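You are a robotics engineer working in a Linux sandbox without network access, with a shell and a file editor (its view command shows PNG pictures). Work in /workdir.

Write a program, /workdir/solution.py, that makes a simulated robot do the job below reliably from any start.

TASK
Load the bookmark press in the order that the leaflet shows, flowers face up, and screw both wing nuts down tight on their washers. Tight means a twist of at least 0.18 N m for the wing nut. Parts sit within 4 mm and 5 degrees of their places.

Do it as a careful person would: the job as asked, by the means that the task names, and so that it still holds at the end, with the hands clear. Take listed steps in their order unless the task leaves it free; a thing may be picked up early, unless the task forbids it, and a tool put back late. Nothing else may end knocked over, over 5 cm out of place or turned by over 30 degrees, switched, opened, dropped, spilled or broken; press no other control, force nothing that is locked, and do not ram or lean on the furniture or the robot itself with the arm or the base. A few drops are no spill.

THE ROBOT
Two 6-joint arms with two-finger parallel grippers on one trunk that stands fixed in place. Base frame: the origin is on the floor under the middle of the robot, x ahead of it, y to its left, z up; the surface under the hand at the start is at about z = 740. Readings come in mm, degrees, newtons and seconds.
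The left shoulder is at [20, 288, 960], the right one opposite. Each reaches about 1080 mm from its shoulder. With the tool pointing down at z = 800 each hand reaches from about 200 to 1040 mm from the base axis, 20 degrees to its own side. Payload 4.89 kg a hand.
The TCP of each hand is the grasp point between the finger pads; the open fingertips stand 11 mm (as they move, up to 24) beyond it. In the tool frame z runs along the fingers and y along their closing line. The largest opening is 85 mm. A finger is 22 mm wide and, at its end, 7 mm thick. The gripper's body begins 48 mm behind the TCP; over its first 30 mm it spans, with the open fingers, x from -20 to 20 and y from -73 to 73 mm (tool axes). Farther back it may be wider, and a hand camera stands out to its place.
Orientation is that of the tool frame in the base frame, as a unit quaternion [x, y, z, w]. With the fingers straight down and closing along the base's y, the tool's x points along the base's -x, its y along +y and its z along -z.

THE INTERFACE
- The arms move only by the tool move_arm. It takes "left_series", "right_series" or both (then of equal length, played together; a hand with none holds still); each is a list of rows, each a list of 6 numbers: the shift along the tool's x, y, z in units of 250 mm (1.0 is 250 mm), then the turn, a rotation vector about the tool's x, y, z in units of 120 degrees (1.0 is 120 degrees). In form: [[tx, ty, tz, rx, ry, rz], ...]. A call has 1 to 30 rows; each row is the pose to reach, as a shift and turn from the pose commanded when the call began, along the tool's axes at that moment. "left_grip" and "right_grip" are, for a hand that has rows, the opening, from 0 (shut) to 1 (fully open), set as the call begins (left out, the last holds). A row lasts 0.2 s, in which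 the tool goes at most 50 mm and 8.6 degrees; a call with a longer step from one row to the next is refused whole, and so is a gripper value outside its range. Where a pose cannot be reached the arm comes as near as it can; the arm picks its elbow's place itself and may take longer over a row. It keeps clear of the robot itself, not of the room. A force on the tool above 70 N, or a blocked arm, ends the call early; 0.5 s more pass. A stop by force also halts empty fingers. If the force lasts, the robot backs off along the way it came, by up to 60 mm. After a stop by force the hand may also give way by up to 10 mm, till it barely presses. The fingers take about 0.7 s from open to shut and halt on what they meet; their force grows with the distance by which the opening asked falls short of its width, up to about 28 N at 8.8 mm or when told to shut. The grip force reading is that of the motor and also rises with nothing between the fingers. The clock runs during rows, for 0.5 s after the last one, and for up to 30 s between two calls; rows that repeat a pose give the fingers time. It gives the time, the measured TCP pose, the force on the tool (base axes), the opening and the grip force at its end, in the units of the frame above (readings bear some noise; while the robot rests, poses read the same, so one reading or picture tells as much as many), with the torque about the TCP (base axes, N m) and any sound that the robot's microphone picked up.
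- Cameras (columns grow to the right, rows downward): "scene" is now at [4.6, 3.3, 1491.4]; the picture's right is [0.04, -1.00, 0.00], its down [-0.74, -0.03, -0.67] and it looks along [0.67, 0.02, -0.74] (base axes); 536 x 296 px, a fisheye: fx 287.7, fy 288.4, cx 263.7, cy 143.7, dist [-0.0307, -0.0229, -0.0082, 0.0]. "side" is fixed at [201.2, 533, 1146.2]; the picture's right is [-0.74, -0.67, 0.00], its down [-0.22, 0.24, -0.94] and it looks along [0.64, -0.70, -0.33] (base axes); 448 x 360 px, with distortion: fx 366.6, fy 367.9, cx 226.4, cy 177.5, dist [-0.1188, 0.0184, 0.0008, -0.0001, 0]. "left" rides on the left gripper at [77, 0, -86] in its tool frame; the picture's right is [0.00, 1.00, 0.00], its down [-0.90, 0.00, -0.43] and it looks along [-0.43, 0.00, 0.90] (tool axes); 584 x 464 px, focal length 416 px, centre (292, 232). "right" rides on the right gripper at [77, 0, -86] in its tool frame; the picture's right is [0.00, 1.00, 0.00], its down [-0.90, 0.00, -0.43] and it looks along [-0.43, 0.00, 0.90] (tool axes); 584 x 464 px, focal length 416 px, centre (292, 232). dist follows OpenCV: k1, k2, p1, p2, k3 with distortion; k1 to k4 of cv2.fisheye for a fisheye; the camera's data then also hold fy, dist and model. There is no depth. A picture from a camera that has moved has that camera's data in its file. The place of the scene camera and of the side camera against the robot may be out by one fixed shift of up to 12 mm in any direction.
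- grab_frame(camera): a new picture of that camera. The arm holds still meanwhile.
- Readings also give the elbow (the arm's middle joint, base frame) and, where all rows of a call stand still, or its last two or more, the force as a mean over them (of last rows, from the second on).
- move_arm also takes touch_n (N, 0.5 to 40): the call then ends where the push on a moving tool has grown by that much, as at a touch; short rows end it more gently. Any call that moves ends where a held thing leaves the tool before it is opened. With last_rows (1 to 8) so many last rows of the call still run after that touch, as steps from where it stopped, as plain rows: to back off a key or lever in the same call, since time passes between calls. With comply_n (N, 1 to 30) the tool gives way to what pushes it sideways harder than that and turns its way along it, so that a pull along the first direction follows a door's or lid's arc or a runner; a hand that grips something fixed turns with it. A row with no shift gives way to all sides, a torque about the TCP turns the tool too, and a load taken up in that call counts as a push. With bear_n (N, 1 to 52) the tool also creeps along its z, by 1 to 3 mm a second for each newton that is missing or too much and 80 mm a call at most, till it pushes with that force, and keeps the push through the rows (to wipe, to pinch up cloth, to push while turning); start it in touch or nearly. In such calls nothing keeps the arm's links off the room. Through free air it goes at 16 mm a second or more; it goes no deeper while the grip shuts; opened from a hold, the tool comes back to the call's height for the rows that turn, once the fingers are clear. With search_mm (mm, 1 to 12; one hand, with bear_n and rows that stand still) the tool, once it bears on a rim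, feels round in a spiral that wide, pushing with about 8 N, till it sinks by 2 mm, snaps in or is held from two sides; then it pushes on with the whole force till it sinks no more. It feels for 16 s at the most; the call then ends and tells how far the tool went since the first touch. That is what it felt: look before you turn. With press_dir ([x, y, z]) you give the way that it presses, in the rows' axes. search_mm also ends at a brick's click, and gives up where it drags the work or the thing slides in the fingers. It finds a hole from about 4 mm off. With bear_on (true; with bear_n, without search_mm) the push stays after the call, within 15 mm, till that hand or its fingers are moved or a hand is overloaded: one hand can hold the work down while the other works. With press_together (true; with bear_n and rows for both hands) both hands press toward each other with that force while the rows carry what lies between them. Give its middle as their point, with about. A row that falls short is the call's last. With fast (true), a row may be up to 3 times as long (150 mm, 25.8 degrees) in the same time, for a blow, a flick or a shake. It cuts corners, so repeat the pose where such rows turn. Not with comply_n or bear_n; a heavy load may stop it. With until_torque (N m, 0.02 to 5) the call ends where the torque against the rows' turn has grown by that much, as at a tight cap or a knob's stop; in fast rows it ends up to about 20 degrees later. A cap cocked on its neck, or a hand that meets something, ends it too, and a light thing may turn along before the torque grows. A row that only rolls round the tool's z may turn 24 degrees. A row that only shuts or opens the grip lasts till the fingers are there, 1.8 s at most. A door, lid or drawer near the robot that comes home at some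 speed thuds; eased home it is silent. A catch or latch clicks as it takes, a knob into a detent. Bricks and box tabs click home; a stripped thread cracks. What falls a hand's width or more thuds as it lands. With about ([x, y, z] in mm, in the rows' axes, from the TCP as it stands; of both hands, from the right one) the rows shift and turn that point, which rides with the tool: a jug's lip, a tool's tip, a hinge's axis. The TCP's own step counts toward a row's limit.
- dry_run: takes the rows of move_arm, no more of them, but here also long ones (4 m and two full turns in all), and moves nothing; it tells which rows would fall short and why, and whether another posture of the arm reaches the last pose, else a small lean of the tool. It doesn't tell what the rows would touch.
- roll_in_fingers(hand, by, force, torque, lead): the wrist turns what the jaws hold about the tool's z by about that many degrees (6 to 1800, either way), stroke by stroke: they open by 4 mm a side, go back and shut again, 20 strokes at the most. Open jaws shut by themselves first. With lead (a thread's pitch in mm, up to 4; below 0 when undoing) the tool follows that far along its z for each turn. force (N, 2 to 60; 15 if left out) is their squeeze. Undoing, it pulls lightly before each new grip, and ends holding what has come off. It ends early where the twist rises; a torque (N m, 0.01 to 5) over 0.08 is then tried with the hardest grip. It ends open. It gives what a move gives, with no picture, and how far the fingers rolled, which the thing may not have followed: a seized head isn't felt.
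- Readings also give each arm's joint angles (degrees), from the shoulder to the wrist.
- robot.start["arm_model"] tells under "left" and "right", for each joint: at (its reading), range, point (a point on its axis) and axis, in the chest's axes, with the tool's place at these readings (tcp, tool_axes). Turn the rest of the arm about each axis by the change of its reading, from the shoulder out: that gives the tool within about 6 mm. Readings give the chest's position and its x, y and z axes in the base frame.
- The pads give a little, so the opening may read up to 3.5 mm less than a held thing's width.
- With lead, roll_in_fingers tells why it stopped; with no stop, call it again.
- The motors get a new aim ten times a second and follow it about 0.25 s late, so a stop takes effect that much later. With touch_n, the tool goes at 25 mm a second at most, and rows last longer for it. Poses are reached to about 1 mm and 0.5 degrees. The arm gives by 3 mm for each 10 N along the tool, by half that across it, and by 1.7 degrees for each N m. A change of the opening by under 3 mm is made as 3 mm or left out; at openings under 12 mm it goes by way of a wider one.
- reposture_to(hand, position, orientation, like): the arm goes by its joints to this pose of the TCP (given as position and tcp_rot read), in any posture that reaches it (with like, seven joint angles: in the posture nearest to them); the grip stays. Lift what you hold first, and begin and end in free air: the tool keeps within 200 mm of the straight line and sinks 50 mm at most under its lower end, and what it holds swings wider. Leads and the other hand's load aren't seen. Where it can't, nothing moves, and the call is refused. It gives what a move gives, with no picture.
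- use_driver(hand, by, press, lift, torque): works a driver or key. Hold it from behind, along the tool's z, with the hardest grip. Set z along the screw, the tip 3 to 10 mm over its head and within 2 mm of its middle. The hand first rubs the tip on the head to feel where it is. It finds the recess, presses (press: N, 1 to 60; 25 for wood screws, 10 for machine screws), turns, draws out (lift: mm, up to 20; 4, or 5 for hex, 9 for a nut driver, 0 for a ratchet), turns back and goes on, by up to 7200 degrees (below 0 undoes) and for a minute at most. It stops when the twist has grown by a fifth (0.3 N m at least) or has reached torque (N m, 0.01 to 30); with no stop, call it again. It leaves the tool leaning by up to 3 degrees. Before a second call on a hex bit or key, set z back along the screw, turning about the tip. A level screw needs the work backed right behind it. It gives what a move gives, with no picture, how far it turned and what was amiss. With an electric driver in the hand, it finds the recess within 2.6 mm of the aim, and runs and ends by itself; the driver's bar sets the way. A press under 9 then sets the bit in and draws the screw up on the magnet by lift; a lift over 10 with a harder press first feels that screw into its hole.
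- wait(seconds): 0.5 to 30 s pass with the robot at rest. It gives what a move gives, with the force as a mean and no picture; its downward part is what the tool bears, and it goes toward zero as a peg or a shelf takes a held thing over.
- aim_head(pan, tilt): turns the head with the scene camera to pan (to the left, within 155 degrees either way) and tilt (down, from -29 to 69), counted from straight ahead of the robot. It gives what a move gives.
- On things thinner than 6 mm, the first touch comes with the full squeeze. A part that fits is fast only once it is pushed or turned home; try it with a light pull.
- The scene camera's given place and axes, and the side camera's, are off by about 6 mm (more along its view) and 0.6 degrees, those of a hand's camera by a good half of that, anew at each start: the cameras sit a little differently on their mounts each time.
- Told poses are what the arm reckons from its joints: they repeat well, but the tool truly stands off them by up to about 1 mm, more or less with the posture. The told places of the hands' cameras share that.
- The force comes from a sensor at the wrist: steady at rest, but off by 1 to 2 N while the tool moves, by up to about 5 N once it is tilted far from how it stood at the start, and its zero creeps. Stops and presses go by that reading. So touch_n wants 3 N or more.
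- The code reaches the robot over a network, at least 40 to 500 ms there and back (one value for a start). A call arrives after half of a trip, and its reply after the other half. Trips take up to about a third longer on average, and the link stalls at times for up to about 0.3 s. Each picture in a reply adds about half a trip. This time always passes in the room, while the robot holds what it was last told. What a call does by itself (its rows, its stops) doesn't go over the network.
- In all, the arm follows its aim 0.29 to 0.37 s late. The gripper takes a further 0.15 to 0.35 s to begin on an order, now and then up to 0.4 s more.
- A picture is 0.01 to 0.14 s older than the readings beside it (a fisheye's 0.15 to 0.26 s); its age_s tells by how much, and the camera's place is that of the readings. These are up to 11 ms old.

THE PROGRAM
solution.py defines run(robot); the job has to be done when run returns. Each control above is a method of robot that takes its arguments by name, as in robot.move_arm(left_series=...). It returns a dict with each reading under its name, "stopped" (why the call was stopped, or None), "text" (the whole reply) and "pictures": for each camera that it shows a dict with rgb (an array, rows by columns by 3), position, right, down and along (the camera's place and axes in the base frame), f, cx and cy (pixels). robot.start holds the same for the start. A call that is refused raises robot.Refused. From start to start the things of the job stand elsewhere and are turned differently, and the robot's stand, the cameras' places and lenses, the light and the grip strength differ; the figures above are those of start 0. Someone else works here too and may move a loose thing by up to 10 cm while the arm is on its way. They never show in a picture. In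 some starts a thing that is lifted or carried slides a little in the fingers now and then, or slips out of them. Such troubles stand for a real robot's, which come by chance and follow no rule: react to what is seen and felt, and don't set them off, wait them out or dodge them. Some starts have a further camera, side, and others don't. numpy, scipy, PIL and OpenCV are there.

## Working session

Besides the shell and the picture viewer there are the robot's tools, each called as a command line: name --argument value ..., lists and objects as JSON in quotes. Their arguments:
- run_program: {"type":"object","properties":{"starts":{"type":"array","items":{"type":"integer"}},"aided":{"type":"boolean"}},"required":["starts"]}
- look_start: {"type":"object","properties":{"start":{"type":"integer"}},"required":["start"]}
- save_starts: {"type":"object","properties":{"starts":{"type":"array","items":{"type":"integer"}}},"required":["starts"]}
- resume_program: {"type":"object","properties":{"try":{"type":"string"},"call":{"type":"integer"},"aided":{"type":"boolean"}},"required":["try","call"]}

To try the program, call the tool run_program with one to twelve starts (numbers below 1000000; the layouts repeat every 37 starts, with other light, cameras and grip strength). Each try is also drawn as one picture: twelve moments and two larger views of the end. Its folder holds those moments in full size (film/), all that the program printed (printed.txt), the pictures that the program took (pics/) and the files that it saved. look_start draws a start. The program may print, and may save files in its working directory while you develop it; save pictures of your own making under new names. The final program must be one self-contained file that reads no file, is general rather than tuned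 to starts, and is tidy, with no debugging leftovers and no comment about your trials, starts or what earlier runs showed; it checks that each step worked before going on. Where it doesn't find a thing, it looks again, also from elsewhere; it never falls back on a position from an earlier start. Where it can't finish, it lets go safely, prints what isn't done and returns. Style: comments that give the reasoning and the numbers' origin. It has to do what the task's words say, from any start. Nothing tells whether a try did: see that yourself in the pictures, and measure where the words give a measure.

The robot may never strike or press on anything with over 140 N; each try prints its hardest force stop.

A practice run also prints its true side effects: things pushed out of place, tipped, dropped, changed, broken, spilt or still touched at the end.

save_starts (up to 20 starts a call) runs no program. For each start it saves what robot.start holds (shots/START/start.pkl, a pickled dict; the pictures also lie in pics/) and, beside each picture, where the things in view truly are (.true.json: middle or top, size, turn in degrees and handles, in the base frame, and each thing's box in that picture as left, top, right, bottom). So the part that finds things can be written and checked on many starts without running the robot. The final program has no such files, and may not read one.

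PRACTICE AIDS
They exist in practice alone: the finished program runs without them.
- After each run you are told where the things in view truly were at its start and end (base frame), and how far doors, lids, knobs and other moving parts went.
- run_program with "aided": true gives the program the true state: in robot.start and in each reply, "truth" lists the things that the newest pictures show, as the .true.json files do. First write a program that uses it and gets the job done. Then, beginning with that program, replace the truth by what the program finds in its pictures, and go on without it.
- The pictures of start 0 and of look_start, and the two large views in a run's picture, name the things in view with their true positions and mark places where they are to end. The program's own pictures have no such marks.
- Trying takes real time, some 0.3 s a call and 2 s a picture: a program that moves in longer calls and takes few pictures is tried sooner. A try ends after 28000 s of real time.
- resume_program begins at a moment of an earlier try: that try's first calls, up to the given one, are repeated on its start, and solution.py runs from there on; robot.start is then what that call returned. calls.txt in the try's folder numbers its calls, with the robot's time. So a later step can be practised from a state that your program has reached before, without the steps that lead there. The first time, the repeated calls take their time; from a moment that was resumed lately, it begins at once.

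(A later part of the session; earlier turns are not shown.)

View /workdir/tmp/m.png

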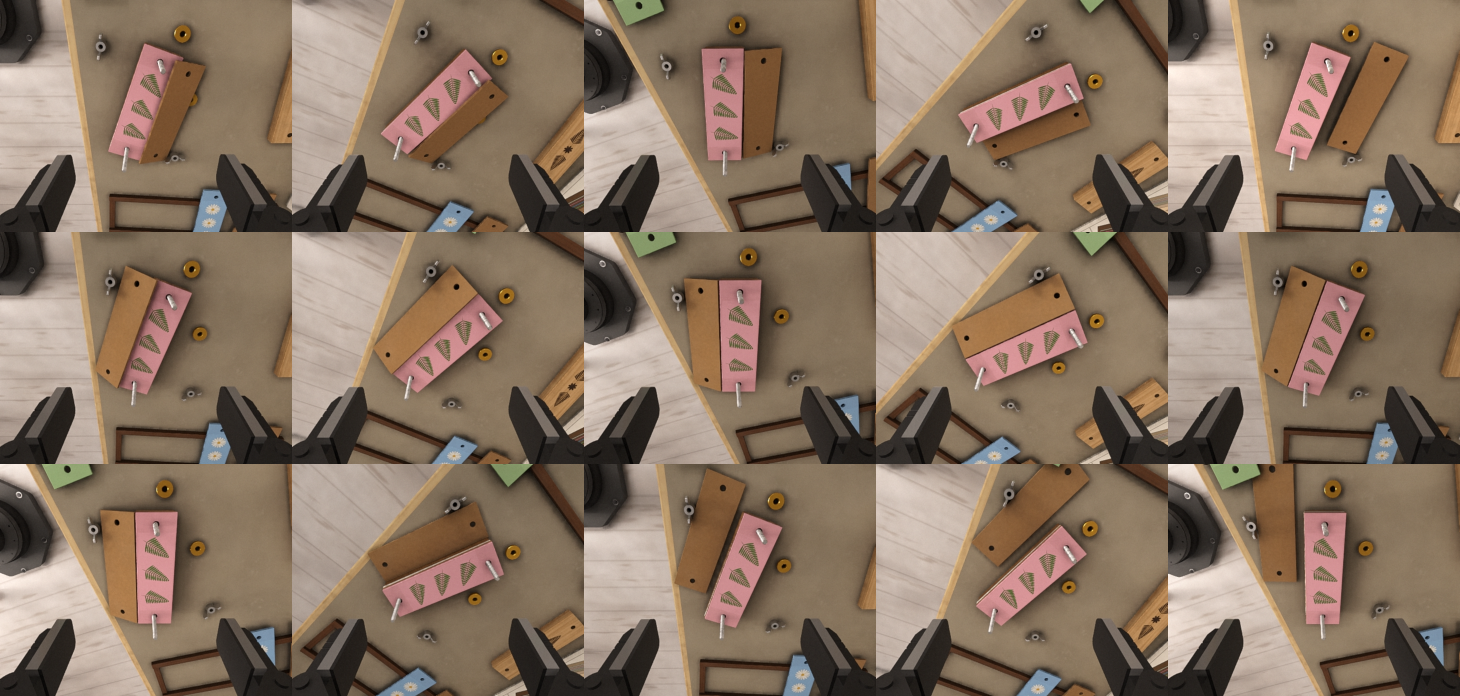

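```bash
cd /workdir && wc -l src/*.py && ls runs 2>/dev/null | tail -5; ls; cat dev/mk.sh; cat dev/final.py
```

```text
   348 src/a_core.py
   553 src/b_vision.py
    45 src/c_calibrate.py
    85 src/c_fallen.py
    46 src/c_leaflet.py
   170 src/d_bench.py
   209 src/e_plan.py
   632 src/f_job.py
    25 src/g_run.py
  2113 total
033_start147
034_start147
035_start144
036_start143
037_start143
dev
pics
runs
shots
solution.py
src
start0
tmp
#!/bin/bash
# mk.sh [extra.py] [run call] -> solution.py for development (state of that run at that call, for resume_program)
cd /workdir; cat src/*.py dev/rec.py > solution.py
if [ -n "$2" ]; then python - "$2" "$3" >> solution.py <<'P'
import sys,base64,zlib,pickle
print("import base64,zlib\nSTATE=zlib.decompress(base64.b64decode(%r))"%base64.b64encode(zlib.compress(pickle.load(open(f'runs/{sys.argv[1]}/states.pkl','rb'))[int(sys.argv[2])])))
P
fi
[ -s "$1" ] && cat $1 >> solution.py; python -m pyflakes solution.py 2>/dev/null | grep -v "STATE\|redefinition"; python -c "import ast;ast.parse(open('/workdir/solution.py').read())"
# final.py -> the clean solution.py: the sources without the debug helper and its calls
import ast,glob
src=''.join(open(f).read() for f in sorted(glob.glob('/workdir/src/*.py'))); lines=src.split('\n'); drop=set()
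for n in ast.walk(ast.parse(src)):
    if isinstance(n,ast.Expr) and isinstance(n.value,ast.Call) and getattr(n.value.func,'id','')=='debug': drop|=set(range(n.lineno-1,n.end_lineno))
    if isinstance(n,ast.FunctionDef) and n.name=='debug': drop|=set(range(n.lineno-1,n.end_lineno+2))
out='\n'.join(l for i,l in enumerate(lines) if i not in drop)
assert 'debug' not in out; tree=ast.parse(out)
open('/workdir/solution.py','w').write(out)
print(len(out.split('\n')),'lines; long:',[i+1 for i,l in enumerate(out.split('\n')) if len(l)>100])
# names that are assigned or defined and never used
import re,collections
words=collections.Counter(re.findall(r'[A-Za-z_]\w*',out))
print('used once:',[n.name for n in ast.walk(tree) if isinstance(n,(ast.FunctionDef,ast.ClassDef)) and words[n.name]<2],[t.id for n in tree.body if isinstance(n,ast.Assign) for t in ast.walk(n) if isinstance(t,ast.Name) and words[t.id]<2])
for f in ast.walk(tree):
    if isinstance(f,ast.FunctionDef):
        st={n.id for n in ast.walk(f) if isinstance(n,ast.Name) and isinstance(n.ctx,ast.Store)}|{a.arg for a in f.args.args}; ld={n.id for n in ast.walk(f) if isinstance(n,ast.Name) and isinstance(n.ctx,ast.Load)}
        if un:=[x for x in st-ld if x[0]!='_']: print('unused in',f.name,un)
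import builtins
defined={n.id for n in ast.walk(tree) if isinstance(n,ast.Name) and isinstance(n.ctx,ast.Store)}|{n.name for n in ast.walk(tree) if isinstance(n,(ast.FunctionDef,ast.ClassDef,ast.ExceptHandler))}|{a.arg for a in ast.walk(tree) if isinstance(a,ast.arg)}|{(a.asname or a.name) for a in ast.walk(tree) if isinstance(a,ast.alias)}|set(dir(builtins))
print('undefined:',{n.id for n in ast.walk(tree) if isinstance(n,ast.Name)}-defined)
```

```bash
cd /workdir && cat src/f_job.py
```

```text
# ---------------------------------------------------------------------------------------------
# The job
# ---------------------------------------------------------------------------------------------
TWIST = 0.35       # N m: twice what the task asks, as the wrist's reading scatters by 0.03
WING_ROOM = 46     # an opening that clears a nut's wings however they stand


class Job:
    def __init__(self, robot):
        self.hands = [Hand(robot, "left"), Hand(robot, "right")]
        self.bench = Bench()
        self.press = self.bench.press
        self.order = None        # the layers as the leaflet shows them
        self.surveyed = False
        self.origin = None       # the place that the part in hand was taken from
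        self.lost = None         # the hand that a part has slipped out of, and the part just then
        self.goes = 0            # how often it has been sought

    def other(self, hand):
        return self.hands[hand is self.hands[0]]

    def use(self, hand):
        """This hand, with the other one out of its way."""
        self.other(hand).park()
        return hand

    # -- getting to know the table ----------------------------------------------------------------
    def look_around(self, hand, yaw):
        """Four views of this hand's side of the table, from 380 mm: about a pixel a millimetre."""
        self.use(hand)
        ys = (-90, 130) if hand.side == "left" else (-170, -430)
        views = []
        for x, y in ((720, ys[0]), (930, ys[0]), (930, ys[1]), (720, ys[1])):
            views.append(hand.look_from(hand.viewpoint(np.array([x, y, hand.table]), 380, yaw)))
        return views

    def touch_table(self, hand, views):
        """Feel the table's height with shut fingers, on the roomiest bare spot in easy reach."""
        bench = Bench()
        bench.map_table(views)
        room = bench.room([]) * (hand.distance(bench.cells) < hand.span - 25)
        pose = make_pose(bench.cells.reshape(-1, 2)[room.argmax()], TABLE + tip_length(0))
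        hand.travel(raised(pose, 25), opening=0)
        touched = hand.feel(raised(pose, -15))
        if not touched or abs(hand.position[2] - pose[2]) > 4:
            raise Trouble("the table wasn't felt where it should be")
        hand.table = hand.position[2] - tip_length(0)
        hand.go(raised(pose, 60), rest=0)

    def calibrate(self, hand, views):
        """Find how the camera really sits on the hand, from six views of one blotter's flowers."""
        sheets = [thing for view in views for kind in SHEETS for thing in find_loose(view, kind)]
        # The blotter's height has to be known: one that is level with the others is on its rest.
        blotters = [sheet for sheet in sheets if sheet.kind in BLOTTERS
                    and abs(sheet.z - np.median([other.z for other in sheets])) < 4]
        if not blotters:
            raise Trouble("no blotter was seen")
        blotter = min(blotters, key=lambda thing: hand.distance(thing.xy))
        blotter.place[2] = hand.table + REST_TOP
        across, views = half_turn(blotter.yaw + 90), []
        # Turns about the tool tell where the camera is, changes of height how it is tilted, and
        # level shifts how it is turned.
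        for yaw, height, ahead, aside in ((0, 85, 20, 0), (0, 160, 20, 70), (0, 160, -70, -70),
                                          (-90, 85, 0, 0), (90, 85, 0, 0), (120, 120, 20, 0)):
            yaw += across
            xy = blotter.xy + ahead * unit(yaw) + aside * unit(yaw + 90)
            views.append(hand.look_from(make_pose(xy, hand.table + height, yaw)))
        error, misfit = fit_mount(views, blotter)
        debug("cal", hand.side, hand.table, error, misfit)
        if misfit > 0.5:
            raise Trouble("the camera's views don't agree")
        hand.mount_error, hand.calibrated = error, True

    def survey(self):
        """Find the press and all loose parts; from other sides too, if any don't show."""
        self.let_go()
        self.goes += 1
        # Every sixth go, what was lost is sought all over the table instead of where it fell.
        if self.lost and self.goes % 6:
            self.retrieve(*self.lost, self.goes - 1)
            self.lost = None
        views = []
        for yaw in (0, 70, -70):
            for hand in self.hands:
                new = self.look_around(hand, yaw)
                if not hand.calibrated:
                    self.touch_table(hand, new)
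                    self.calibrate(hand, [view.anew() for view in new])
                views += [view.anew() for view in new]
            self.surveyed = self.bench.take_stock(views)
            debug("stock", self.press.place, self.press.layers[-1], [(t.kind, *t.xy.astype(int).tolist()) for t in self.bench.loose])
            if self.surveyed and not self.bench.missing():
                break
        if not self.surveyed:
            raise Trouble("the press wasn't seen")
        if self.lost and self.lost[1].kind in self.bench.missing():    # it may be in the way
            raise Trouble(f"the fallen {self.lost[1].kind} hasn't turned up")
        self.lost = None

    def study_leaflet(self):
        """The leaflet stands behind the kit, at some 1130 mm. The hand that is leant toward it has
        its camera below the fingers, so the picture is upside down."""
        hand = self.use(self.hands[1])
        middle = np.mean([thing.xy[1] for thing in self.bench.rests + [self.press]])
        for x, aside in itertools.product((790, 750), (0, -60, 60, -120, 120)):
            view = hand.look_from(make_pose((x, middle + aside), TABLE + 260, 0, (54, 0)))
            self.order = read_leaflet(view.rgb[::-1, ::-1])
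            if self.order:
                print("The leaflet's order:", ", ".join(self.order))
                hand.park()
                return
        hand.park()
        raise Trouble("the leaflet couldn't be read")

    # -- close looks ------------------------------------------------------------------------------
    def look_at(self, hand, thing, yaw):
        """Measure a loose part's place from nearby, just before it is touched. Returns whether
        it is still where the plans were made for."""
        distance, row = (200, 110) if thing.kind in SMALL else (230, 220)
        pose = hand.viewpoint(np.array([*thing.xy, thing.top]), distance, yaw, row)
        view = self.use(hand).look_from(raised(pose, max(0, TRAVEL_Z - pose[2])))
        others = [other for other in self.bench.all(thing.kind) if other is not thing]
        seen = min((seen for seen in find_loose(view, thing.kind)
                    if all(other.distance(seen.xy) > 0 for other in others)),
                   key=lambda seen: np.linalg.norm(seen.xy - thing.xy), default=None)
        if seen is None:
            raise Trouble(f"the {thing.kind} isn't where it was")
        if thing.kind in BLOTTERS and not face_of(view, seen)[1]:
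            raise Trouble(f"the {thing.kind} blotter doesn't lie flowers up")
        moved = np.linalg.norm(seen.xy - thing.xy)
        # A picture tells a part's height to 2 or 3 mm; what it can lie on tells the rest.
        supports = hand.table + np.array([0, REST_TOP] if thing.kind in SHEETS else [0])
        thing.place = view.lay(seen, supports[np.abs(supports - seen.z).argmin()]).place
        return moved < 8

    def look_at_press(self, hand, end):
        """Check the top layer, and measure the studs from straight above the one at this end: the
        layers have 1.2 mm of play on them, which is all that the next one has to spare."""
        press, kind = self.press, self.press.layers[-1]
        pose = hand.camera_over(press.stud(end).xy, TRAVEL_Z, press.inward(end))
        view = self.use(hand).look_from(pose)
        press.place[2] = hand.table
        top = press.refit(view, (0, 1, 2, 5), 7)
        debug("top", kind, top and (top.top - press.top, face_of(view, top)))
        if top is None or abs(top.top - press.top) > 5 or face_of(view, top)[0] != kind:
            raise Trouble(f"the press doesn't show where it was, with the {kind} on top")
        press.seen_at(top.xy, top.yaw, hand.table)
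        near = None if "nut" in press.fittings[end] else find_stud(view, press.stud(end), 6)
        if near is None and kind == "board":    # a nut's hub hides the stud's end
            near = find_hub(view, press.nut(end, 4))
        if near is None:
            raise Trouble("the stud doesn't show where it should")
        press.place[:2] += near - press.stud(end).xy
        if "nut" not in press.fittings[-end]:
            far, _, found = fit_outline(view, flanks_outline(press.top - press.z + 8),
                                        press.stud(-end).place, (0, 1), (6, 3, 2))
            debug("far", far - press.stud(-end).place, found)
            if found[:2].min() > 0.5:
                yaw = heading(far[:2] - near)
                press.seen_at(near + STUD_SPAN * unit(yaw), yaw, hand.table)
        return view

    # -- taking and putting down ------------------------------------------------------------------
    def pick(self, grip):
        """Take a part that has just been looked at."""
        hand, thing, pose = grip.hand, grip.thing, grip.pose()
        self.use(hand).travel(raised(pose, 24), opening=grip.opening, rest=3)
        view = hand.look()
        if thing is self.press:
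            there = thing.refit(view, (0, 1), 3)
        else:
            self.press.hide_in(view)
            hidden = thing.kind in SMALL and view.sees(thing.corners()).mean() < 0.5
            there = hidden or refit(view, thing, (0, 1) if thing.kind in SMALL else (0, 1, 2), 3)
        if not there:
            raise Trouble(f"the {thing.kind} has been moved")
        if hand.feel(pose, step=4):
            if hand.position[2] > pose[2] + 1.5:
                raise Trouble(f"the fingers met something beside the {thing.kind}")
            pose[2] = hand.position[2] + 0.5
        hand.settle(pose, 0.5)
        gap = hand.grip(0)
        debug("pick", hand.side, thing.kind, thing.place, "miss", hand.pose - pose, "gap", gap)
        if not GRIP_WIDTH[thing.kind] - 4 < gap < grip.widest + 2.5:
            raise Trouble(f"the {thing.kind} wasn't gripped")
        # The pads have centred it, and turned it into line unless they hold a nut's wing tips.
        across = unit(pose[3] + 90)
        thing.place[:2] -= across * (across @ (thing.xy - hand.position[:2]))
        if gap < GRIP_WIDTH[thing.kind] + 5:
            thing.place[5] += half_turn(hand.pose[3] - thing.yaw)
        hand.take(thing)
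        self.origin = thing.place.copy()
        if thing is not self.press:
            self.bench.loose.remove(thing)

    def carry(self, hand, *poses):
        """Take the load through these poses no higher than it takes to clear things by 6 mm, so
        that it has little way to fall if it slips."""
        relief, bulk = self.bench.relief(hand.held), hand.bulk()
        height, last = -np.inf, hand.aim

        def reach(pose):
            if np.abs(hand.aim - [*pose[:2], height, *pose[3:]]).max() > 1:
                hand.go(raised(pose, height - pose[2]), step=25, rest=0)

        for goal in poses:
            way = goal - last
            count = max(np.linalg.norm(way[:2]) / 8, np.abs(way[3:]).max() / 4)
            for pose in np.linspace(last, goal, int(count) + 2):
                points = bulk @ axes_of(pose).T
                below = self.bench.at_cells(relief, pose[:2] + points[:, :2])
                least = (below - points[:, 2]).max() + 6
                if least > height:
                    if np.isfinite(height):
                        reach(last)
                    height = max(least + 3, hand.aim[2])
                    reach(last)
                last = pose
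            reach(goal)

    def check_hold(self, hand, view):
        """Measure how the part lies in the fingers. Returns how far that differs from before."""
        before = hand.load()
        free = {"washer": (0, 1), "nut": (0, 1, 5)}.get(hand.held, (0, 1, 2, 4, 5))
        thing = refit(view, before, free, 7, held_washer_outline if hand.held == "washer" else None)
        if thing is None:
            raise Trouble(f"the {hand.held} doesn't sit in the fingers as it should")
        slid = np.linalg.norm(thing.corners() - before.corners(), axis=1).max()
        # A small part is seen at a slant here, less well than it was before the grip.
        if thing.kind not in SMALL or np.linalg.norm(thing.xy - before.xy) > 0.8:
            hand.take(thing)
        return slid

    def release(self, hand, opening):
        hand.grip(opening)
        hand.held = None
        hand.go(backed(hand.aim, 24), step=10, rest=0)

    def put_down(self, hand, xy, z, yaw):
        """Lay the load down level, its underside's middle at this place."""
        pose = hand.pose_for(xy, z + 0.3, yaw)
        self.carry(hand, pose)
        hand.feel(pose, step=3)
        thing = hand.load()
        self.release(hand, hand.gap + 12)
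        if thing.kind == "base":
            self.press.place = np.array([*thing.xy, z, 0, 0, thing.yaw])
        else:
            self.bench.loose.append(Thing(thing.kind, [*thing.xy, z, 0, 0, thing.yaw]))

    def put_back(self, hand):
        """Put the load down where it was taken from, the same way round if the arm allows."""
        xy, z, yaw = self.origin[:2], self.origin[2], self.origin[5]

        def hindrance(yaw):
            pose = hand.pose_for(xy, z, yaw)
            return abs(pose[3]) > 140, not hand.reaches(pose)

        self.put_down(hand, xy, z, min((yaw, yaw + 180), key=hindrance))

    def retrieve(self, hand, lost, go):
        """Find a part that has slipped out of the fingers here, and lay it out anew. Each further
        go looks from other sides."""
        views = []
        for yaw in np.array([-90, -10, 70]) + (0, 25, -20, 45)[go % 4]:
            pose = hand.viewpoint(np.array([*lost.xy, hand.table + 20]), 310, yaw, 215)
            views.append(self.use(hand).look_from(pose))
        if lost.kind in SMALL:
            self.retrieve_small(hand, lost, views)
        else:
            self.retrieve_slab(hand, lost, views, go)

    def retrieve_small(self, hand, lost, views):
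        """Take a fallen washer or nut to a free spot."""
        bench, press = self.bench, self.press
        # It may have fallen onto a stud, which is where it was to go.
        for end in (1, -1):
            if (press.layers[-1] == "board" and press.stud(end).distance(lost.xy) < 12
                    and press.revise(self.look_at_press(hand, end), end)):
                return
        fitted = [Thing(lost.kind, press.stud(end).place)
                  for end, parts in press.fittings.items() if lost.kind in parts]
        thing = find_fallen_small(views, lost.kind, bench.loose + bench.rests + [press] + fitted)
        if thing is None:
            raise Trouble(f"the fallen {lost.kind} doesn't show")
        bench.loose.append(thing)
        try:
            self.shift(thing, just_seen=True)
< truncated lines 291-348 >
...d.go(raised(hand.aim, 60), step=15, rest=0)
        return True

    # -- bringing things within reach -------------------------------------------------------------
    def shift(self, thing, keep_off=(), just_seen=False):
        """Take a small part to where either hand can grip it plainly."""
        grip = (find_grip(self.bench, thing, self.hands)
                or find_grip(self.bench, thing, self.hands, rough=True))
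        if grip is None:
            raise Trouble(f"no hand can get at the {thing.kind}")
        spot = choose_spot(self.bench, grip, self.hands, keep_off)
        if just_seen or self.look_at(grip.hand, thing, grip.yaw):
            self.pick(grip)
            self.put_down(grip.hand, spot, grip.hand.table, thing.yaw)

    def plain_grip(self, slab, hand, yaw):
        """The grip of a slab nearest to this yaw, once no small part lies under the fingers."""
        grip = Grip(hand, slab, min(tool_yaws(slab.yaw), key=lambda other: abs(other - yaw)))
        for thing in self.bench.in_the_way(grip.pose(), grip.opening, slab):
            if thing.kind in SMALL:
                self.shift(thing, [slab])
        return grip

    def site_press(self):
        """Set the bare base where both hands can work on it."""
        site, in_the_way = choose_site(self.bench, self.hands)
        debug("site", site.place, [(t.kind, t.xy) for t in in_the_way])
        for thing in in_the_way:
            self.shift(thing, [site])
        hand = nearest(self.hands, self.press)
        grip = self.plain_grip(self.press, hand, 0)
        end = min((1, -1), key=lambda end: abs(self.press.inward(end) - grip.yaw))
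        self.look_at_press(hand, end)
        self.pick(grip)
        turn = min(tool_yaws(site.yaw) - hand.aim[3], key=abs)
        self.put_down(hand, site.xy, hand.table, self.press.yaw + turn)

    def rake(self, slab):
        """Draw a slab nearer with two fingertips behind its far edge. A leant tool reaches 100 mm
        farther than an upright one, but couldn't grip so thin an edge."""
        hand, way = nearest(self.hands, slab), raked(slab, self.hands)
        for thing in self.bench.all(*SMALL):
            met = min(thing.distance(footprint(place.xy, place.yaw)).min() for place in way) < 2
            # One that lies too near the slab to be gripped is pushed along.
            if met and find_grip(self.bench, thing, self.hands, rough=True):
                return self.shift(thing, way)
        yaw = half_turn(slab.yaw + 90)
        opening = 40    # so open, the fingers pass between a rest's battens
        tips = max(slab.z + (-0.7 if on_rest(hand, slab) else 1.0), slab.top - 9)

        def behind(place, gap):
            # The fingers' leaning flank meets the slab's upper edge before their tips do.
            return hand.leaning(lambda lean: edge_pose(place.xy + unit(yaw) * (
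                WIDTH / 2 + gap + (slab.top - tips) * np.tan(np.radians(lean))
            ), tips, yaw, lean, opening))

        start, stroke = behind(slab, 7), [behind(place, 0) for place in way]
        debug("rake", hand.side, slab.kind, slab.place, start, stroke[-1], [t.kind for p in stroke for t in self.bench.in_the_way(p, opening, slab)])
        hand.travel(raised(start, 24), opening=opening, rest=3)
        if hand.feel(start, step=3):
            raise Trouble(f"the fingers met something behind the {slab.kind}")
        hand.go(*stroke, step=5, touch_n=10)
        clear = shifted(hand.aim, 5 * unit(yaw))
        hand.go(clear, raised(clear, 24), step=10, rest=0)
        slab.place = way[-1].place

    # -- loading ----------------------------------------------------------------------------------
    def load_layer(self, kind):
        """Put a sheet or the top board on the press, or do what has to come before that."""
        press = self.press
        slabs = self.bench.all(kind)
        if not slabs:
            raise Trouble(f"no {kind} is to be seen")
        # Of the cards, the one that is easiest to reach.
        slab = min(slabs, key=lambda slab: nearest(self.hands, slab).distance(slab.xy))
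        hand = nearest(self.hands, slab)
        end = press.near_end(hand, slab)
        grip = self.plain_grip(slab, hand, press.inward(end))
        self.look_at_press(hand, end)
        if not self.look_at(hand, slab, grip.yaw):
            return
        if not hand.reaches(raised(grip.pose(), 30)):
            return self.rake(slab)
        self.pick(grip)
        self.thread_slab(hand, end)
        # A sheet is let go of a little high, as the fingertips stand out below it.
        self.lower(hand, press.top + (3.5 if kind in SHEETS else 0.3))
        self.release(hand, WIDTH + 14)
        press.layers.append(kind)

    def thread_slab(self, hand, end):
        """Bring the holes over the studs, the nearer of which shows through its hole, and start
        the slab on them."""
        press, stud = self.press, self.press.stud(end)
        yaw = hand.load().yaw + press.inward(end) - hand.aim[3]
        yaw = press.yaw + 180 * round((yaw - press.yaw) / 180)
        # It comes in end-on along the line of the studs: should it fall on one, it then tips
        # lengthwise and stays face up, where a sidelong fall would roll it over.
        axis = end * unit(press.yaw)
        beside = shifted(hand.aim, max(LENGTH + 15 - (hand.load().xy - press.xy) @ axis, 0) * axis)
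        gate = hand.pose_for(press.xy + (LENGTH + 15) * axis, 0, yaw)
        self.carry(hand, beside, gate)
        hand.go(raised(hand.aim, stud.top + 15 - hand.load().z), rest=0)
        for _ in range(5):
            pose = hand.pose_for(press.xy, stud.top + 5, yaw)
            # Fingers that lose their load shut and so grow longer: they cross the studs higher up.
            hand.travel(pose, height=pose[2] + 6)
            hand.settle(pose)
            view = hand.look()
            if self.check_hold(hand, view) > 1.5:
                continue
            # The arm's own error changes by up to 1.5 mm between the two looks at this stud.
            seen = find_stud(view, stud, 2.4)
            if seen is None or np.linalg.norm(seen - stud.xy) > 2.0:
                raise Trouble("the stud doesn't show through the hole")
            pose = hand.pose_for(press.xy + seen - stud.xy, stud.top + 5, yaw)
            hand.settle(pose)
            hand.feel(raised(pose, -13))
            # A slab that has come down on a stud's end tilts in the fingers before it is felt.
            slid = self.check_hold(hand, hand.look())
            debug("in", hand.pose[2] - pose[2], slid, hand.force)
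            if slid < 2.0 and hand.load().z < stud.top - 4:
                return
        raise Trouble(f"the {hand.held} wouldn't go on the studs")

    def lower(self, hand, z):
        """Slide the held part down the studs. Its rubbing on them may be taken for a touch."""
        pose = raised(hand.aim, z - hand.load().z)
        for _ in range(3):
            if not hand.feel(pose, step=5) or hand.position[2] < pose[2] + 2:
                break
        debug("lower", hand.pose - pose, hand.force)

    def fit(self, kind):
        """Put a washer or a nut on one of the studs that wait for it."""
        press, things = self.press, self.bench.all(kind)
        if not things:
            raise Trouble(f"no {kind} is to be seen")
        ends = [end for end, parts in press.fittings.items() if len(parts) == SMALL.index(kind)]
        ways = [(grip, end) for hand, end, thing in itertools.product(self.hands, ends, things)
                if hand.distance(press.stud(end).xy) < hand.span
                and (grip := find_grip(self.bench, thing, [hand]))]
        if not ways:
            return self.shift(things[0])
        grip, end = min(ways, key=lambda way: way[0].hand.distance(way[0].thing.xy)
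                        + way[0].hand.distance(press.stud(way[1]).xy))
        hand = grip.hand
        if press.revise(self.look_at_press(hand, end), end):
            raise Trouble("the stud doesn't carry what it should")
        if not self.look_at(hand, grip.thing, grip.yaw):
            return
        self.pick(grip)
        self.start_on_stud(hand, end)
        if kind == "washer":
            self.lower(hand, press.top + 1)
            self.release(hand, GRIP_WIDTH[kind] + 12)
        else:
            # The thread takes within a turn, if the nut is pushed lightly meanwhile.
            hand.roll(220, 8, bear_n=6)
            hand.grip(WING_ROOM)
            hand.aim = hand.pose.copy()
            self.release(hand, WING_ROOM)
        press.fittings[end].append(kind)

    def start_on_stud(self, hand, end):
        """Bring the held washer or nut over the stud's end, and 7 mm down on it."""
        stud = self.press.stud(end)
        # A nut is set on with the wrist wound back for its first turn.
        yaw = hand.load().yaw + (110 - hand.aim[3] if hand.held == "nut" else 0)
        self.carry(hand, hand.pose_for(stud.xy, 0, yaw))
        for _ in range(3):
            hand.go(raised(hand.aim, stud.top + 6 - hand.load().z), rest=2)
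            self.check_hold(hand, hand.look())
            pose = hand.pose_for(stud.xy, stud.top + 3, yaw)
            hand.settle(pose, 0.25)
            hand.feel(raised(pose, -10.5), step=1.5)
            debug("start", "-", hand.load().z - stud.top, hand.force)
            if hand.load().z < stud.top - 4:
                return
        raise Trouble(f"the {hand.held} wouldn't go on the stud")

    # -- tightening -------------------------------------------------------------------------------
    def hold_press(self, hand, end):
        """Clamp this end of the press, which would spin at a third of the twist. The hand leans out
        to leave the other one room, and its body stays above a nut at this end."""
        press, away = self.press, end * unit(self.press.yaw)
        pose = make_pose(press.xy + 70 * away, hand.table + 33, press.inward(end), -25 * away)
        pose[:3] -= tip_length(WIDTH) * axes_of(pose)[:, 2]
        hand.travel(raised(pose, 70), opening=80)
        if hand.feel(pose, step=5) or abs(hand.grip(0) - WIDTH) > 3:
            raise Trouble("the press couldn't be held")

    def tighten(self, end):
        """Screw the nut at this end down in half turns, with the hand of its side."""
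        press = self.press
        hand = self.hands[int(press.stud(end).xy[1] < press.xy[1])]
        view = self.look_at_press(hand, end)
        if press.revise(view, end):
            raise Trouble("the stud doesn't carry what it should")
        nut = press.nut(end)
        middle = hand.facing(nut.xy)
        wings = wing_heading(view, press.nut(end, 4).place)[0]
        # The pads are long enough to hold the hub from this one height all its way down.
        pose = make_pose(nut.xy, nut.z + 2.5 + tip_length(GRIP_WIDTH["nut"]),
                         middle + 45 + half_turn(wings - middle - 45))
        hand.travel(raised(pose, 45), opening=WING_ROOM)
        self.hold_press(self.other(hand), -end)
        if hand.feel(pose, step=4):
            raise Trouble("the fingers met something beside the nut")
        # The thread's pitch is 1 mm and the nut takes it 7 mm above the washer: 14 half turns.
        for stroke in range(20):
            # A light push in the first stroke, in case the thread hasn't taken yet.
            if self.turn_nut(hand, pose, middle - 90, {} if stroke else {"bear_n": 4}):
                break
            hand.roll(-180, 24)
            pose[3] = hand.aim[3]
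        else:
            raise Trouble("the nut doesn't come tight")
        height = nut_height(hand.look(), nut)
        debug("seated", height)
        if height > 2.5:
            raise Trouble("the nut has jammed above its washer")
        press.fittings[end].append("tight")
        self.let_go()

    def turn_nut(self, hand, pose, last_yaw, push):
        """One stroke: grip, turn as far as this yaw, let go. Returns whether the nut is tight."""
        zero, twist = hand.torque[2], 0.0
        if hand.grip(0, pose) < 10:
            raise Trouble("the nut wasn't gripped")
        # A turning wrist reads up to 0.12 N m off, so a stop only says when to look closer.
        while (twist < TWIST and hand.aim[3] > last_yaw + 1
               and hand.roll(hand.aim[3] - last_yaw, 12, until_torque=0.2, **push)):
            # At rest the reading is true. The hub slips in the pads until the wings bear on them;
            # from there the twist rises by 0.1 N m a degree.
            for _ in range(6):
                hand.roll(2.0 if hand.torque[2] - zero < TWIST / 2 else 1.2, 3)
                debug("twist", hand.pose[3], hand.torque[2] - zero)
                if (twist := hand.torque[2] - zero) >= TWIST:
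                    break
        debug("stroke", twist, hand.gap, hand.pose, hand.force, hand.torque)
        hand.grip(WING_ROOM)
        return twist >= TWIST

    # -- the whole --------------------------------------------------------------------------------
    def let_go(self):
        """Put back what a hand still holds, open the fingers, and raise both hands."""
        for hand in self.hands:
            if hand.held and hand.still_holds():
                self.put_back(hand)
            elif hand.held:
                self.lost, self.goes = (hand, hand.load()), 0
            hand.held = None
            if hand.aim[2] < TRAVEL_Z - 1:
                hand.grip(hand.gap + 14)
                hand.move(raised(hand.aim, TRAVEL_Z - hand.aim[2]), step=15)

    def undone(self):
        """The steps that are still to do, in words."""
        press = self.press
        layers = self.order[len(press.layers):] if self.order else ["all the layers"]
        return [f"put on {kind}" for kind in layers] + [
            words for parts in press.fittings.values()
            for words in ("put on a washer", "put on a wing nut", "tighten it")[len(parts):]]

    def next_step(self):
        """What is to be done now, as a name and a call; None when the job is done."""
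        press, fittings = self.press, self.press.fittings
        if not self.surveyed:
            return "look over the table", self.survey
        if self.order is None:
            return "read the leaflet", self.study_leaflet
        if all("tight" in parts for parts in fittings.values()):
            return None
        if not well_sited(self.bench, self.hands):
            return "bring the press within both hands' reach", self.site_press
        if len(press.layers) < len(self.order):
            kind = self.order[len(press.layers)]
            return f"put on layer {len(press.layers)} ({kind})", lambda: self.load_layer(kind)
        if not all(fittings.values()):
            return "put on a washer", lambda: self.fit("washer")
        for end, parts in fittings.items():
            if parts[-1] == "nut":
                return "tighten a wing nut", lambda: self.tighten(end)
        return "put on a wing nut", lambda: self.fit("nut")
```

```bash
cd /workdir && sed -n 288,352p src/f_job.py; cat src/g_run.py; cat src/e_plan.py
```

```text
        bench.loose.append(thing)
        try:
            self.shift(thing, just_seen=True)
        finally:
            bench.loose = [other for other in bench.loose if other is not thing]

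    def retrieve_slab(self, hand, lost, views, go):
        """Put a fallen slab back where it was taken from. Each go tries the next best grip."""
        press, kind = self.press, lost.kind
        # It may have fallen onto the studs, which is where it was to go.
        tops = [press.find_in(view, press.layers + [kind]) for view in views if kind != "base"]
        if any(top and np.linalg.norm(top.xy - press.xy) < 10 for top in tops):
            press.layers.append(kind)
            return
        others = self.bench.loose + [press.top_layer()] * (kind != "base")
        slab = find_fallen_slab(views, lost, others)
        if slab is None:
            raise Trouble(f"the fallen {kind} doesn't show")
        ways = fallen_grips(self.bench, hand, right_way_up(views, slab, press))
        if not ways:
            if self.work_free(slab):
                raise Trouble(f"the fallen {kind} had to be worked free first")
            return
        pose, width, seat = ways[go % len(ways)]
        # The fingers come along their own line, and stop short if they touch something.
        hand.travel(backed(pose, max(TRAVEL_Z - pose[2], 50)), opening=width + 13)
        if hand.feel(pose, step=4):
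            pose = backed(hand.aim, 0.4)
        if not max(width - 4, width / 2) < hand.grip(0, pose) < width + 4:
            raise Trouble(f"the fallen {kind} wasn't gripped")
        hand.take(seat)
        self.put_back(hand)

    def work_free(self, slab):
        """Move a fallen slab that the fingers can't get round with their tips alone. Returns
        whether there was anything to do."""
        press, hand, opening = self.press, nearest(self.hands, slab), 40
        lengthwise = unit(press.yaw) @ (slab.xy - press.xy)
        if abs(half_turn(slab.place[3])) > 10 and press.distance(slab.xy) < WIDTH / 2:
            # It leans on the press. Swept off from between the studs, it falls flat.
            start = press.xy + np.clip(lengthwise, -35, 35) * unit(press.yaw)
            out = heading(slab.xy - press.xy - lengthwise * unit(press.yaw))
            pose = make_pose(start, press.top + 1.2 + tip_length(opening), half_turn(out))
            self.use(hand).travel(raised(pose, 50), opening=opening)
            if not hand.feel(pose, step=4):
                hand.go(shifted(pose, (WIDTH / 2 + 14) * unit(out)), step=4, touch_n=10)
                hand.feel(raised(hand.aim, hand.table + 6 - press.top), step=4, force=6)
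        else:
            way = choose_drag(self.bench, slab, self.hands)
            debug("drag", way)
            if not way.any():
                return False
            yaw = half_turn(slab.yaw + 90)
            pose = hand.leaning(lambda lean: edge_pose(slab.xy, hand.table, yaw, lean, opening), way)
            self.use(hand).travel(raised(pose, 60), opening=opening)
            hand.feel(pose, step=3)
            # The arm gives by 0.3 mm a newton, so this pushes with some 7 N. The pads hold better
            # on the slab than the slab does on the table.
            pose = raised(hand.aim, -1.5)
            hand.go(pose, shifted(pose, way), step=4)
        hand.go(raised(hand.aim, 60), step=15, rest=0)
        return True

    # -- bringing things within reach -------------------------------------------------------------
    def shift(self, thing, keep_off=(), just_seen=False):


def run(robot):
    job = Job(robot)

    def attempt(name, action):
        try:
            action()
        # A ValueError is that of a fit or a choice that had nothing to work on.
        except (Trouble, robot.Refused, ValueError) as trouble:
            print(f"While trying to {name}: {trouble}")
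            job.surveyed = False

    # A mishap costs two turns, a look and another go, and so may bringing a part within reach.
    # Twenty turns without headway mean that more of them won't help.
    least_left, turns = np.inf, 0
    while (step := job.next_step()) and turns < 20:
        attempt(*step)
        turns += 1
        if job.order and len(job.undone()) < least_left:
            least_left, turns = len(job.undone()), 0
    attempt("let go", job.let_go)
    for hand in job.hands:
        attempt(f"draw the {hand.side} hand back", hand.park)
    print("Not done: " + ", ".join(job.undone()) if job.undone() else "The job is done.")


# ---------------------------------------------------------------------------------------------
# Planning grips and places
# ---------------------------------------------------------------------------------------------
# What a small part needs between itself and the press to be gripped. A nut's wings dictate how the
# gripper stands, so its wide side may face the press.
BERTH = {"washer": 16.0, "nut": 38.0}


def tool_yaws(yaw):
    """The one or two tool yaws along this line that the last joint reaches, the smaller first."""
    yaws = half_turn(yaw) + np.array([0, 180, -180])
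    return yaws[np.abs(yaws) <= 140]


def edge_pose(xy, z, yaw, lean, gap):
    """The pose that has the fingertips' lowest edge here, the fingers pointing away from the
    camera's side by this lean."""
    pose = make_pose(xy, z, yaw, lean * unit(yaw))
    pose[:3] -= axes_of(pose) @ [np.copysign(FINGER_WIDTH / 2, lean), 0, tip_length(gap)]
    return pose


def on_rest(hand, thing):
    return abs(thing.z - hand.table - REST_TOP) < 2


class Grip:
    """A way to take a part by its middle. A rough grip only serves to bring a small part to a
    better place: it may lean or stand off the middle, and takes a nut however its wings lie."""

    def __init__(self, hand, thing, yaw, rough=False, lean=0.0, off=0.0):
        self.hand, self.thing, self.yaw = hand, thing, yaw
        self.rough, self.lean, self.off = rough, lean, off
        self.widest = SIZE[thing.kind][0] if rough else GRIP_WIDTH[thing.kind]
        self.opening = round(self.widest + 12)

    def pose(self):
        hand, thing, yaw = self.hand, self.thing, self.yaw
        if not self.rough and thing.kind != "washer":
            yaw += half_turn(thing.yaw - yaw)
        # The fingertips go as low as they can on the thin parts, but stay off what these lie on.
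        tips = {"washer": 1.2, "nut": 1.2, "board": 4.0, "base": 7.0}.get(thing.kind, 0.8)
        if thing.kind in SHEETS and on_rest(hand, thing):
            tips = REST_BAR_TOP + 0.5 - REST_TOP
        short = np.interp(abs(self.lean), [0, 15], [FINGER_WIDTH / 2, 5]) + self.off
        return edge_pose(thing.xy - np.copysign(short, self.lean) * unit(yaw), thing.z + tips, yaw,
                         self.lean, GRIP_WIDTH[thing.kind])


def find_grip(bench, thing, hands, rough=False):
    """The plainest grip that is in reach and has room, or None."""
    grips, stands = [], [(0, 0)]
    if rough:
        # Leaning gains reach; leaning and standing off, the fingers get at what touches the press.
        stands += [(lean, 0) for lean in range(4, 33, 4)] + [(8, 8), (-8, 8)]
    for hand in sorted(hands, key=lambda hand: hand.distance(thing.xy)):
        if rough or thing.kind == "washer":
            yaws = heading(hand.outward(thing.xy)) + np.array(sorted(range(-90, 91, 5), key=abs))
        else:
            yaws = tool_yaws(thing.yaw)
        grips += [Grip(hand, thing, yaw, rough, *stand) for yaw in yaws for stand in stands]
    grips = [grip for grip in grips if grip.hand.reaches(grip.pose())]
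    ways = sorted(itertools.product(grips, (10, 2)),
                  key=lambda way: (way[0].off, way[0].lean, -way[1]))
    return next((grip for grip, margin in ways
                 if not bench.in_the_way(grip.pose(), grip.opening, thing, margin)), None)


def edge_stands(slab, along):
    """How to straddle a slab that lies more or less flat, this far along it. A stand is the place
    of the fingertips' middle, the width between the pads, the slab as it will sit, and a cost."""
    # The tool stands square to the slab's face, or half upright where it can't reach so.
    # Where there is air under the slab, the fingertips go past its underside.
    for righted, tips in itertools.product((0, slab.place[4] / 2), (0.8, -1, -3)):
        turn = turn_of(slab.place) @ turn_of([0, 0, 0, 0, -righted, 0])
        yield slab.world([along, 0, tips]), turn, WIDTH, slab, tips / 3 + abs(righted) / 10


def face_stands(slab, along):
    """How to pinch a slab that stands or leans, over its upper edge. Where the tool can't lean as
    the slab does, the pads set the slab upright."""
    thickness, up = SIZE[slab.kind][2], np.sign(np.sin(np.radians(slab.place[3])))
    slant = half_turn(90 - slab.place[3])
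    for righted, depth in itertools.product((0, slant / 2, slant), (5, 8, 14, 20)):
        if depth * abs(np.sin(np.radians(righted))) < 5:
            tips = [along, up * (WIDTH / 2 - depth), thickness / 2]
            seat = Thing(slab.kind, rolled(slab.place, tips, righted))
            turn = turn_of(seat.place - [0, 0, 0, 90 * up, 0, 0])
            yield slab.world(tips), turn, thickness, seat, 2 - depth / 10 + abs(righted) / 15


def fallen_grips(bench, hand, slab):
    """The ways to take a fallen slab, the roomiest first: the tool's pose, the width between the
    pads, and the slab as it will sit in them."""
    others, ways = bench.loose + bench.rests + bench.press_but(slab.kind), []
    stations = [0] if slab.kind == "base" else range(-60, 61, 20)    # the base is heavy
    # By the edges up to a roll of 37 degrees, by the faces from 26 on.
    level = np.cos(np.radians(slab.place[3]))
    kinds = [edge_stands] * bool(level > 0.8) + [face_stands] * bool(abs(level) < 0.9)
    for yaw, along, stands in itertools.product((0, 180), stations, kinds):
        choices = []
        for tips, turn, width, seat, cost in stands(slab, along):
            axes = turn @ turn_of([0, 0, 0, 0, 0, yaw]) @ DOWN
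            pose = pose_of(tips - tip_length(width) * axes[:, 2], axes)
            if abs(pose[3]) < 140 and hand.spare_reach(pose) > 0:
                # The shutting fingers count too, or they might take along what lies underneath.
                fingers = np.vstack([skin(width + 13), skin(width) * [1, 0.85, 1]])
                points = pose[:3] + fingers @ axes.T
                gaps = [max(points[:, 2].min() - hand.table, 0)]
                gaps += [other.clearance(points) for other in others]
                cost += sum(1 / (gap + 0.3) for gap in gaps) + abs(along) / 40
                # A near miss is worth a try, but not a way that runs into the press or the table.
                if points[:, 2].min() > hand.table - 2 and all(
                        other.clearance(points + [0, 0, 2]) for other in bench.press_but(slab.kind)):
                    choices.append((cost, pose, width, seat))
        ways += sorted(choices, key=lambda way: way[0])[:1]
    debug("ways", [(round(w[0], 1), w[1], w[2]) for w in sorted(ways, key=lambda way: way[0])[:4]])
    return [way[1:] for way in sorted(ways, key=lambda way: way[0])]


def nearest(hands, thing):
    return min(hands, key=lambda hand: hand.distance(thing.xy))


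def raked(slab, hands):
    """The places, 10 mm apart, that a slab passes when it is drawn broadside into reach."""
    hand, way = nearest(hands, slab), [slab]
    while hand.distance(way[-1].xy) > hand.span:
        if len(way) > 20:
            raise Trouble(f"the {slab.kind} can't be drawn into reach")
        way.append(Thing(slab.kind, shifted(way[-1].place, -10 * unit(half_turn(slab.yaw + 90)))))
    return way


def footprint(xy, yaw):
    """Points all over a slab's outline, for an array of places."""
    local = grid((-LENGTH / 2, -WIDTH / 2), (LENGTH, WIDTH), 1)[:177:16, :55:27].reshape(-1, 2)
    return np.asarray(xy)[..., None, :] + local @ np.array([unit(yaw), unit(yaw + 90)])


def choose_drag(bench, slab, hands):
    """The shortest way to slide a slab on the table so that a hand can grip it plainly."""
    room = bench.room(bench.loose + [bench.press])
    axes = np.array([unit(slab.yaw), unit(slab.yaw + 90)])
    ways = grid((-60, -45), (61, 46), 5).reshape(-1, 2) @ axes
    places = slab.xy + ways
    fingers = places[:, None] + box_corners((-11, -37), (11, 37)) @ axes
    beyond = np.min([hand.distance(places) - hand.span for hand in hands], 0)
    cost = (np.linalg.norm(ways, axis=1) / 20 + np.maximum(beyond + 5, 0) / 3
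            + np.maximum(14 - bench.at_cells(room, fingers), 0).mean(1)
            + np.maximum(6 - bench.at_cells(room, footprint(places, slab.yaw)), 0).mean(1) * 5)
    return ways[cost.argmin()]


def well_sited(bench, hands):
    """Whether both hands can load the press, each can work its own stud from its own side, and
    the top board can be drawn into reach with room left for a finger."""
    press = bench.press
    return (all(hand.distance(press.xy) < hand.span for hand in hands)
            and abs(half_turn(press.yaw - 90)) < 30
            and all(raked(board, hands)[-1].distance(footprint(press.xy, press.yaw)).min() > 28
                    for board in bench.all("board")))


def choose_site(bench, hands):
    """A place for the press where it is well sited and leaves room to draw the top board into
    reach, and the small parts that have to give way to it; as few of these as can be."""
    press = bench.press
    fixed = [thing for thing in bench.loose if thing.kind not in SMALL]
    room = bench.room(fixed)
    spots = bench.cells[::2, ::2].reshape(-1, 2)
    spots = spots[np.all([hand.distance(spots) < hand.span - 8 for hand in hands], 0)]
    boards = [raked(board, hands)[-1] for board in bench.all("board")]
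    best = None
    for yaw in range(70, 111, 10):
        points = footprint(spots, yaw)
        spare = bench.at_cells(room, points).min(-1)
        for board in boards:
            spare = np.minimum(spare, board.distance(points).min(-1) - 35)
        cost = (np.linalg.norm(spots - press.xy, axis=1) / 200 + abs(yaw - 90) / 50
                + np.maximum(25 - spare, 0) / 6 + 100 * (spare < 8))
        for thing in bench.all(*SMALL):
            cost += thing.distance(points).min(-1) < BERTH[thing.kind]
        if best is None or cost.min() < best[0]:
            best = cost.min(), Thing("base", [*spots[cost.argmin()], press.z, 0, 0, yaw])
    if best[0] >= 100:
        raise Trouble("there is no room for the press within both hands' reach")
    site = best[1]
    return site, [thing for thing in bench.all(*SMALL)
                  if thing.distance(footprint(site.xy, site.yaw)).min() < BERTH[thing.kind]]


def choose_spot(bench, grip, hands, keep_off):
    """Where to put a small part down: in both hands' reach, with room all round, near by."""
    thing = grip.thing
    room = bench.room([other for other in bench.loose if other is not thing])
    # The press is tall, so it wants a wider berth than the flat things.
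    for other in [bench.press, *keep_off]:
        room = np.minimum(room, other.distance(bench.cells) - 25)
    score = np.minimum(room, 36) - np.linalg.norm(bench.cells - thing.xy, axis=-1) / 50
    score[np.any([hand.distance(bench.cells) > hand.span - 10 for hand in hands], 0)] = -np.inf
    for index in np.argsort(-score, axis=None)[:600:3]:
        spot = bench.cells.reshape(-1, 2)[index]
        pose = shifted(grip.pose(), spot - thing.xy)
        if room.flat[index] > 14 and not bench.in_the_way(pose, grip.opening, thing, 6):
            return spot
    raise Trouble(f"there is no room to put the {thing.kind} down")
```

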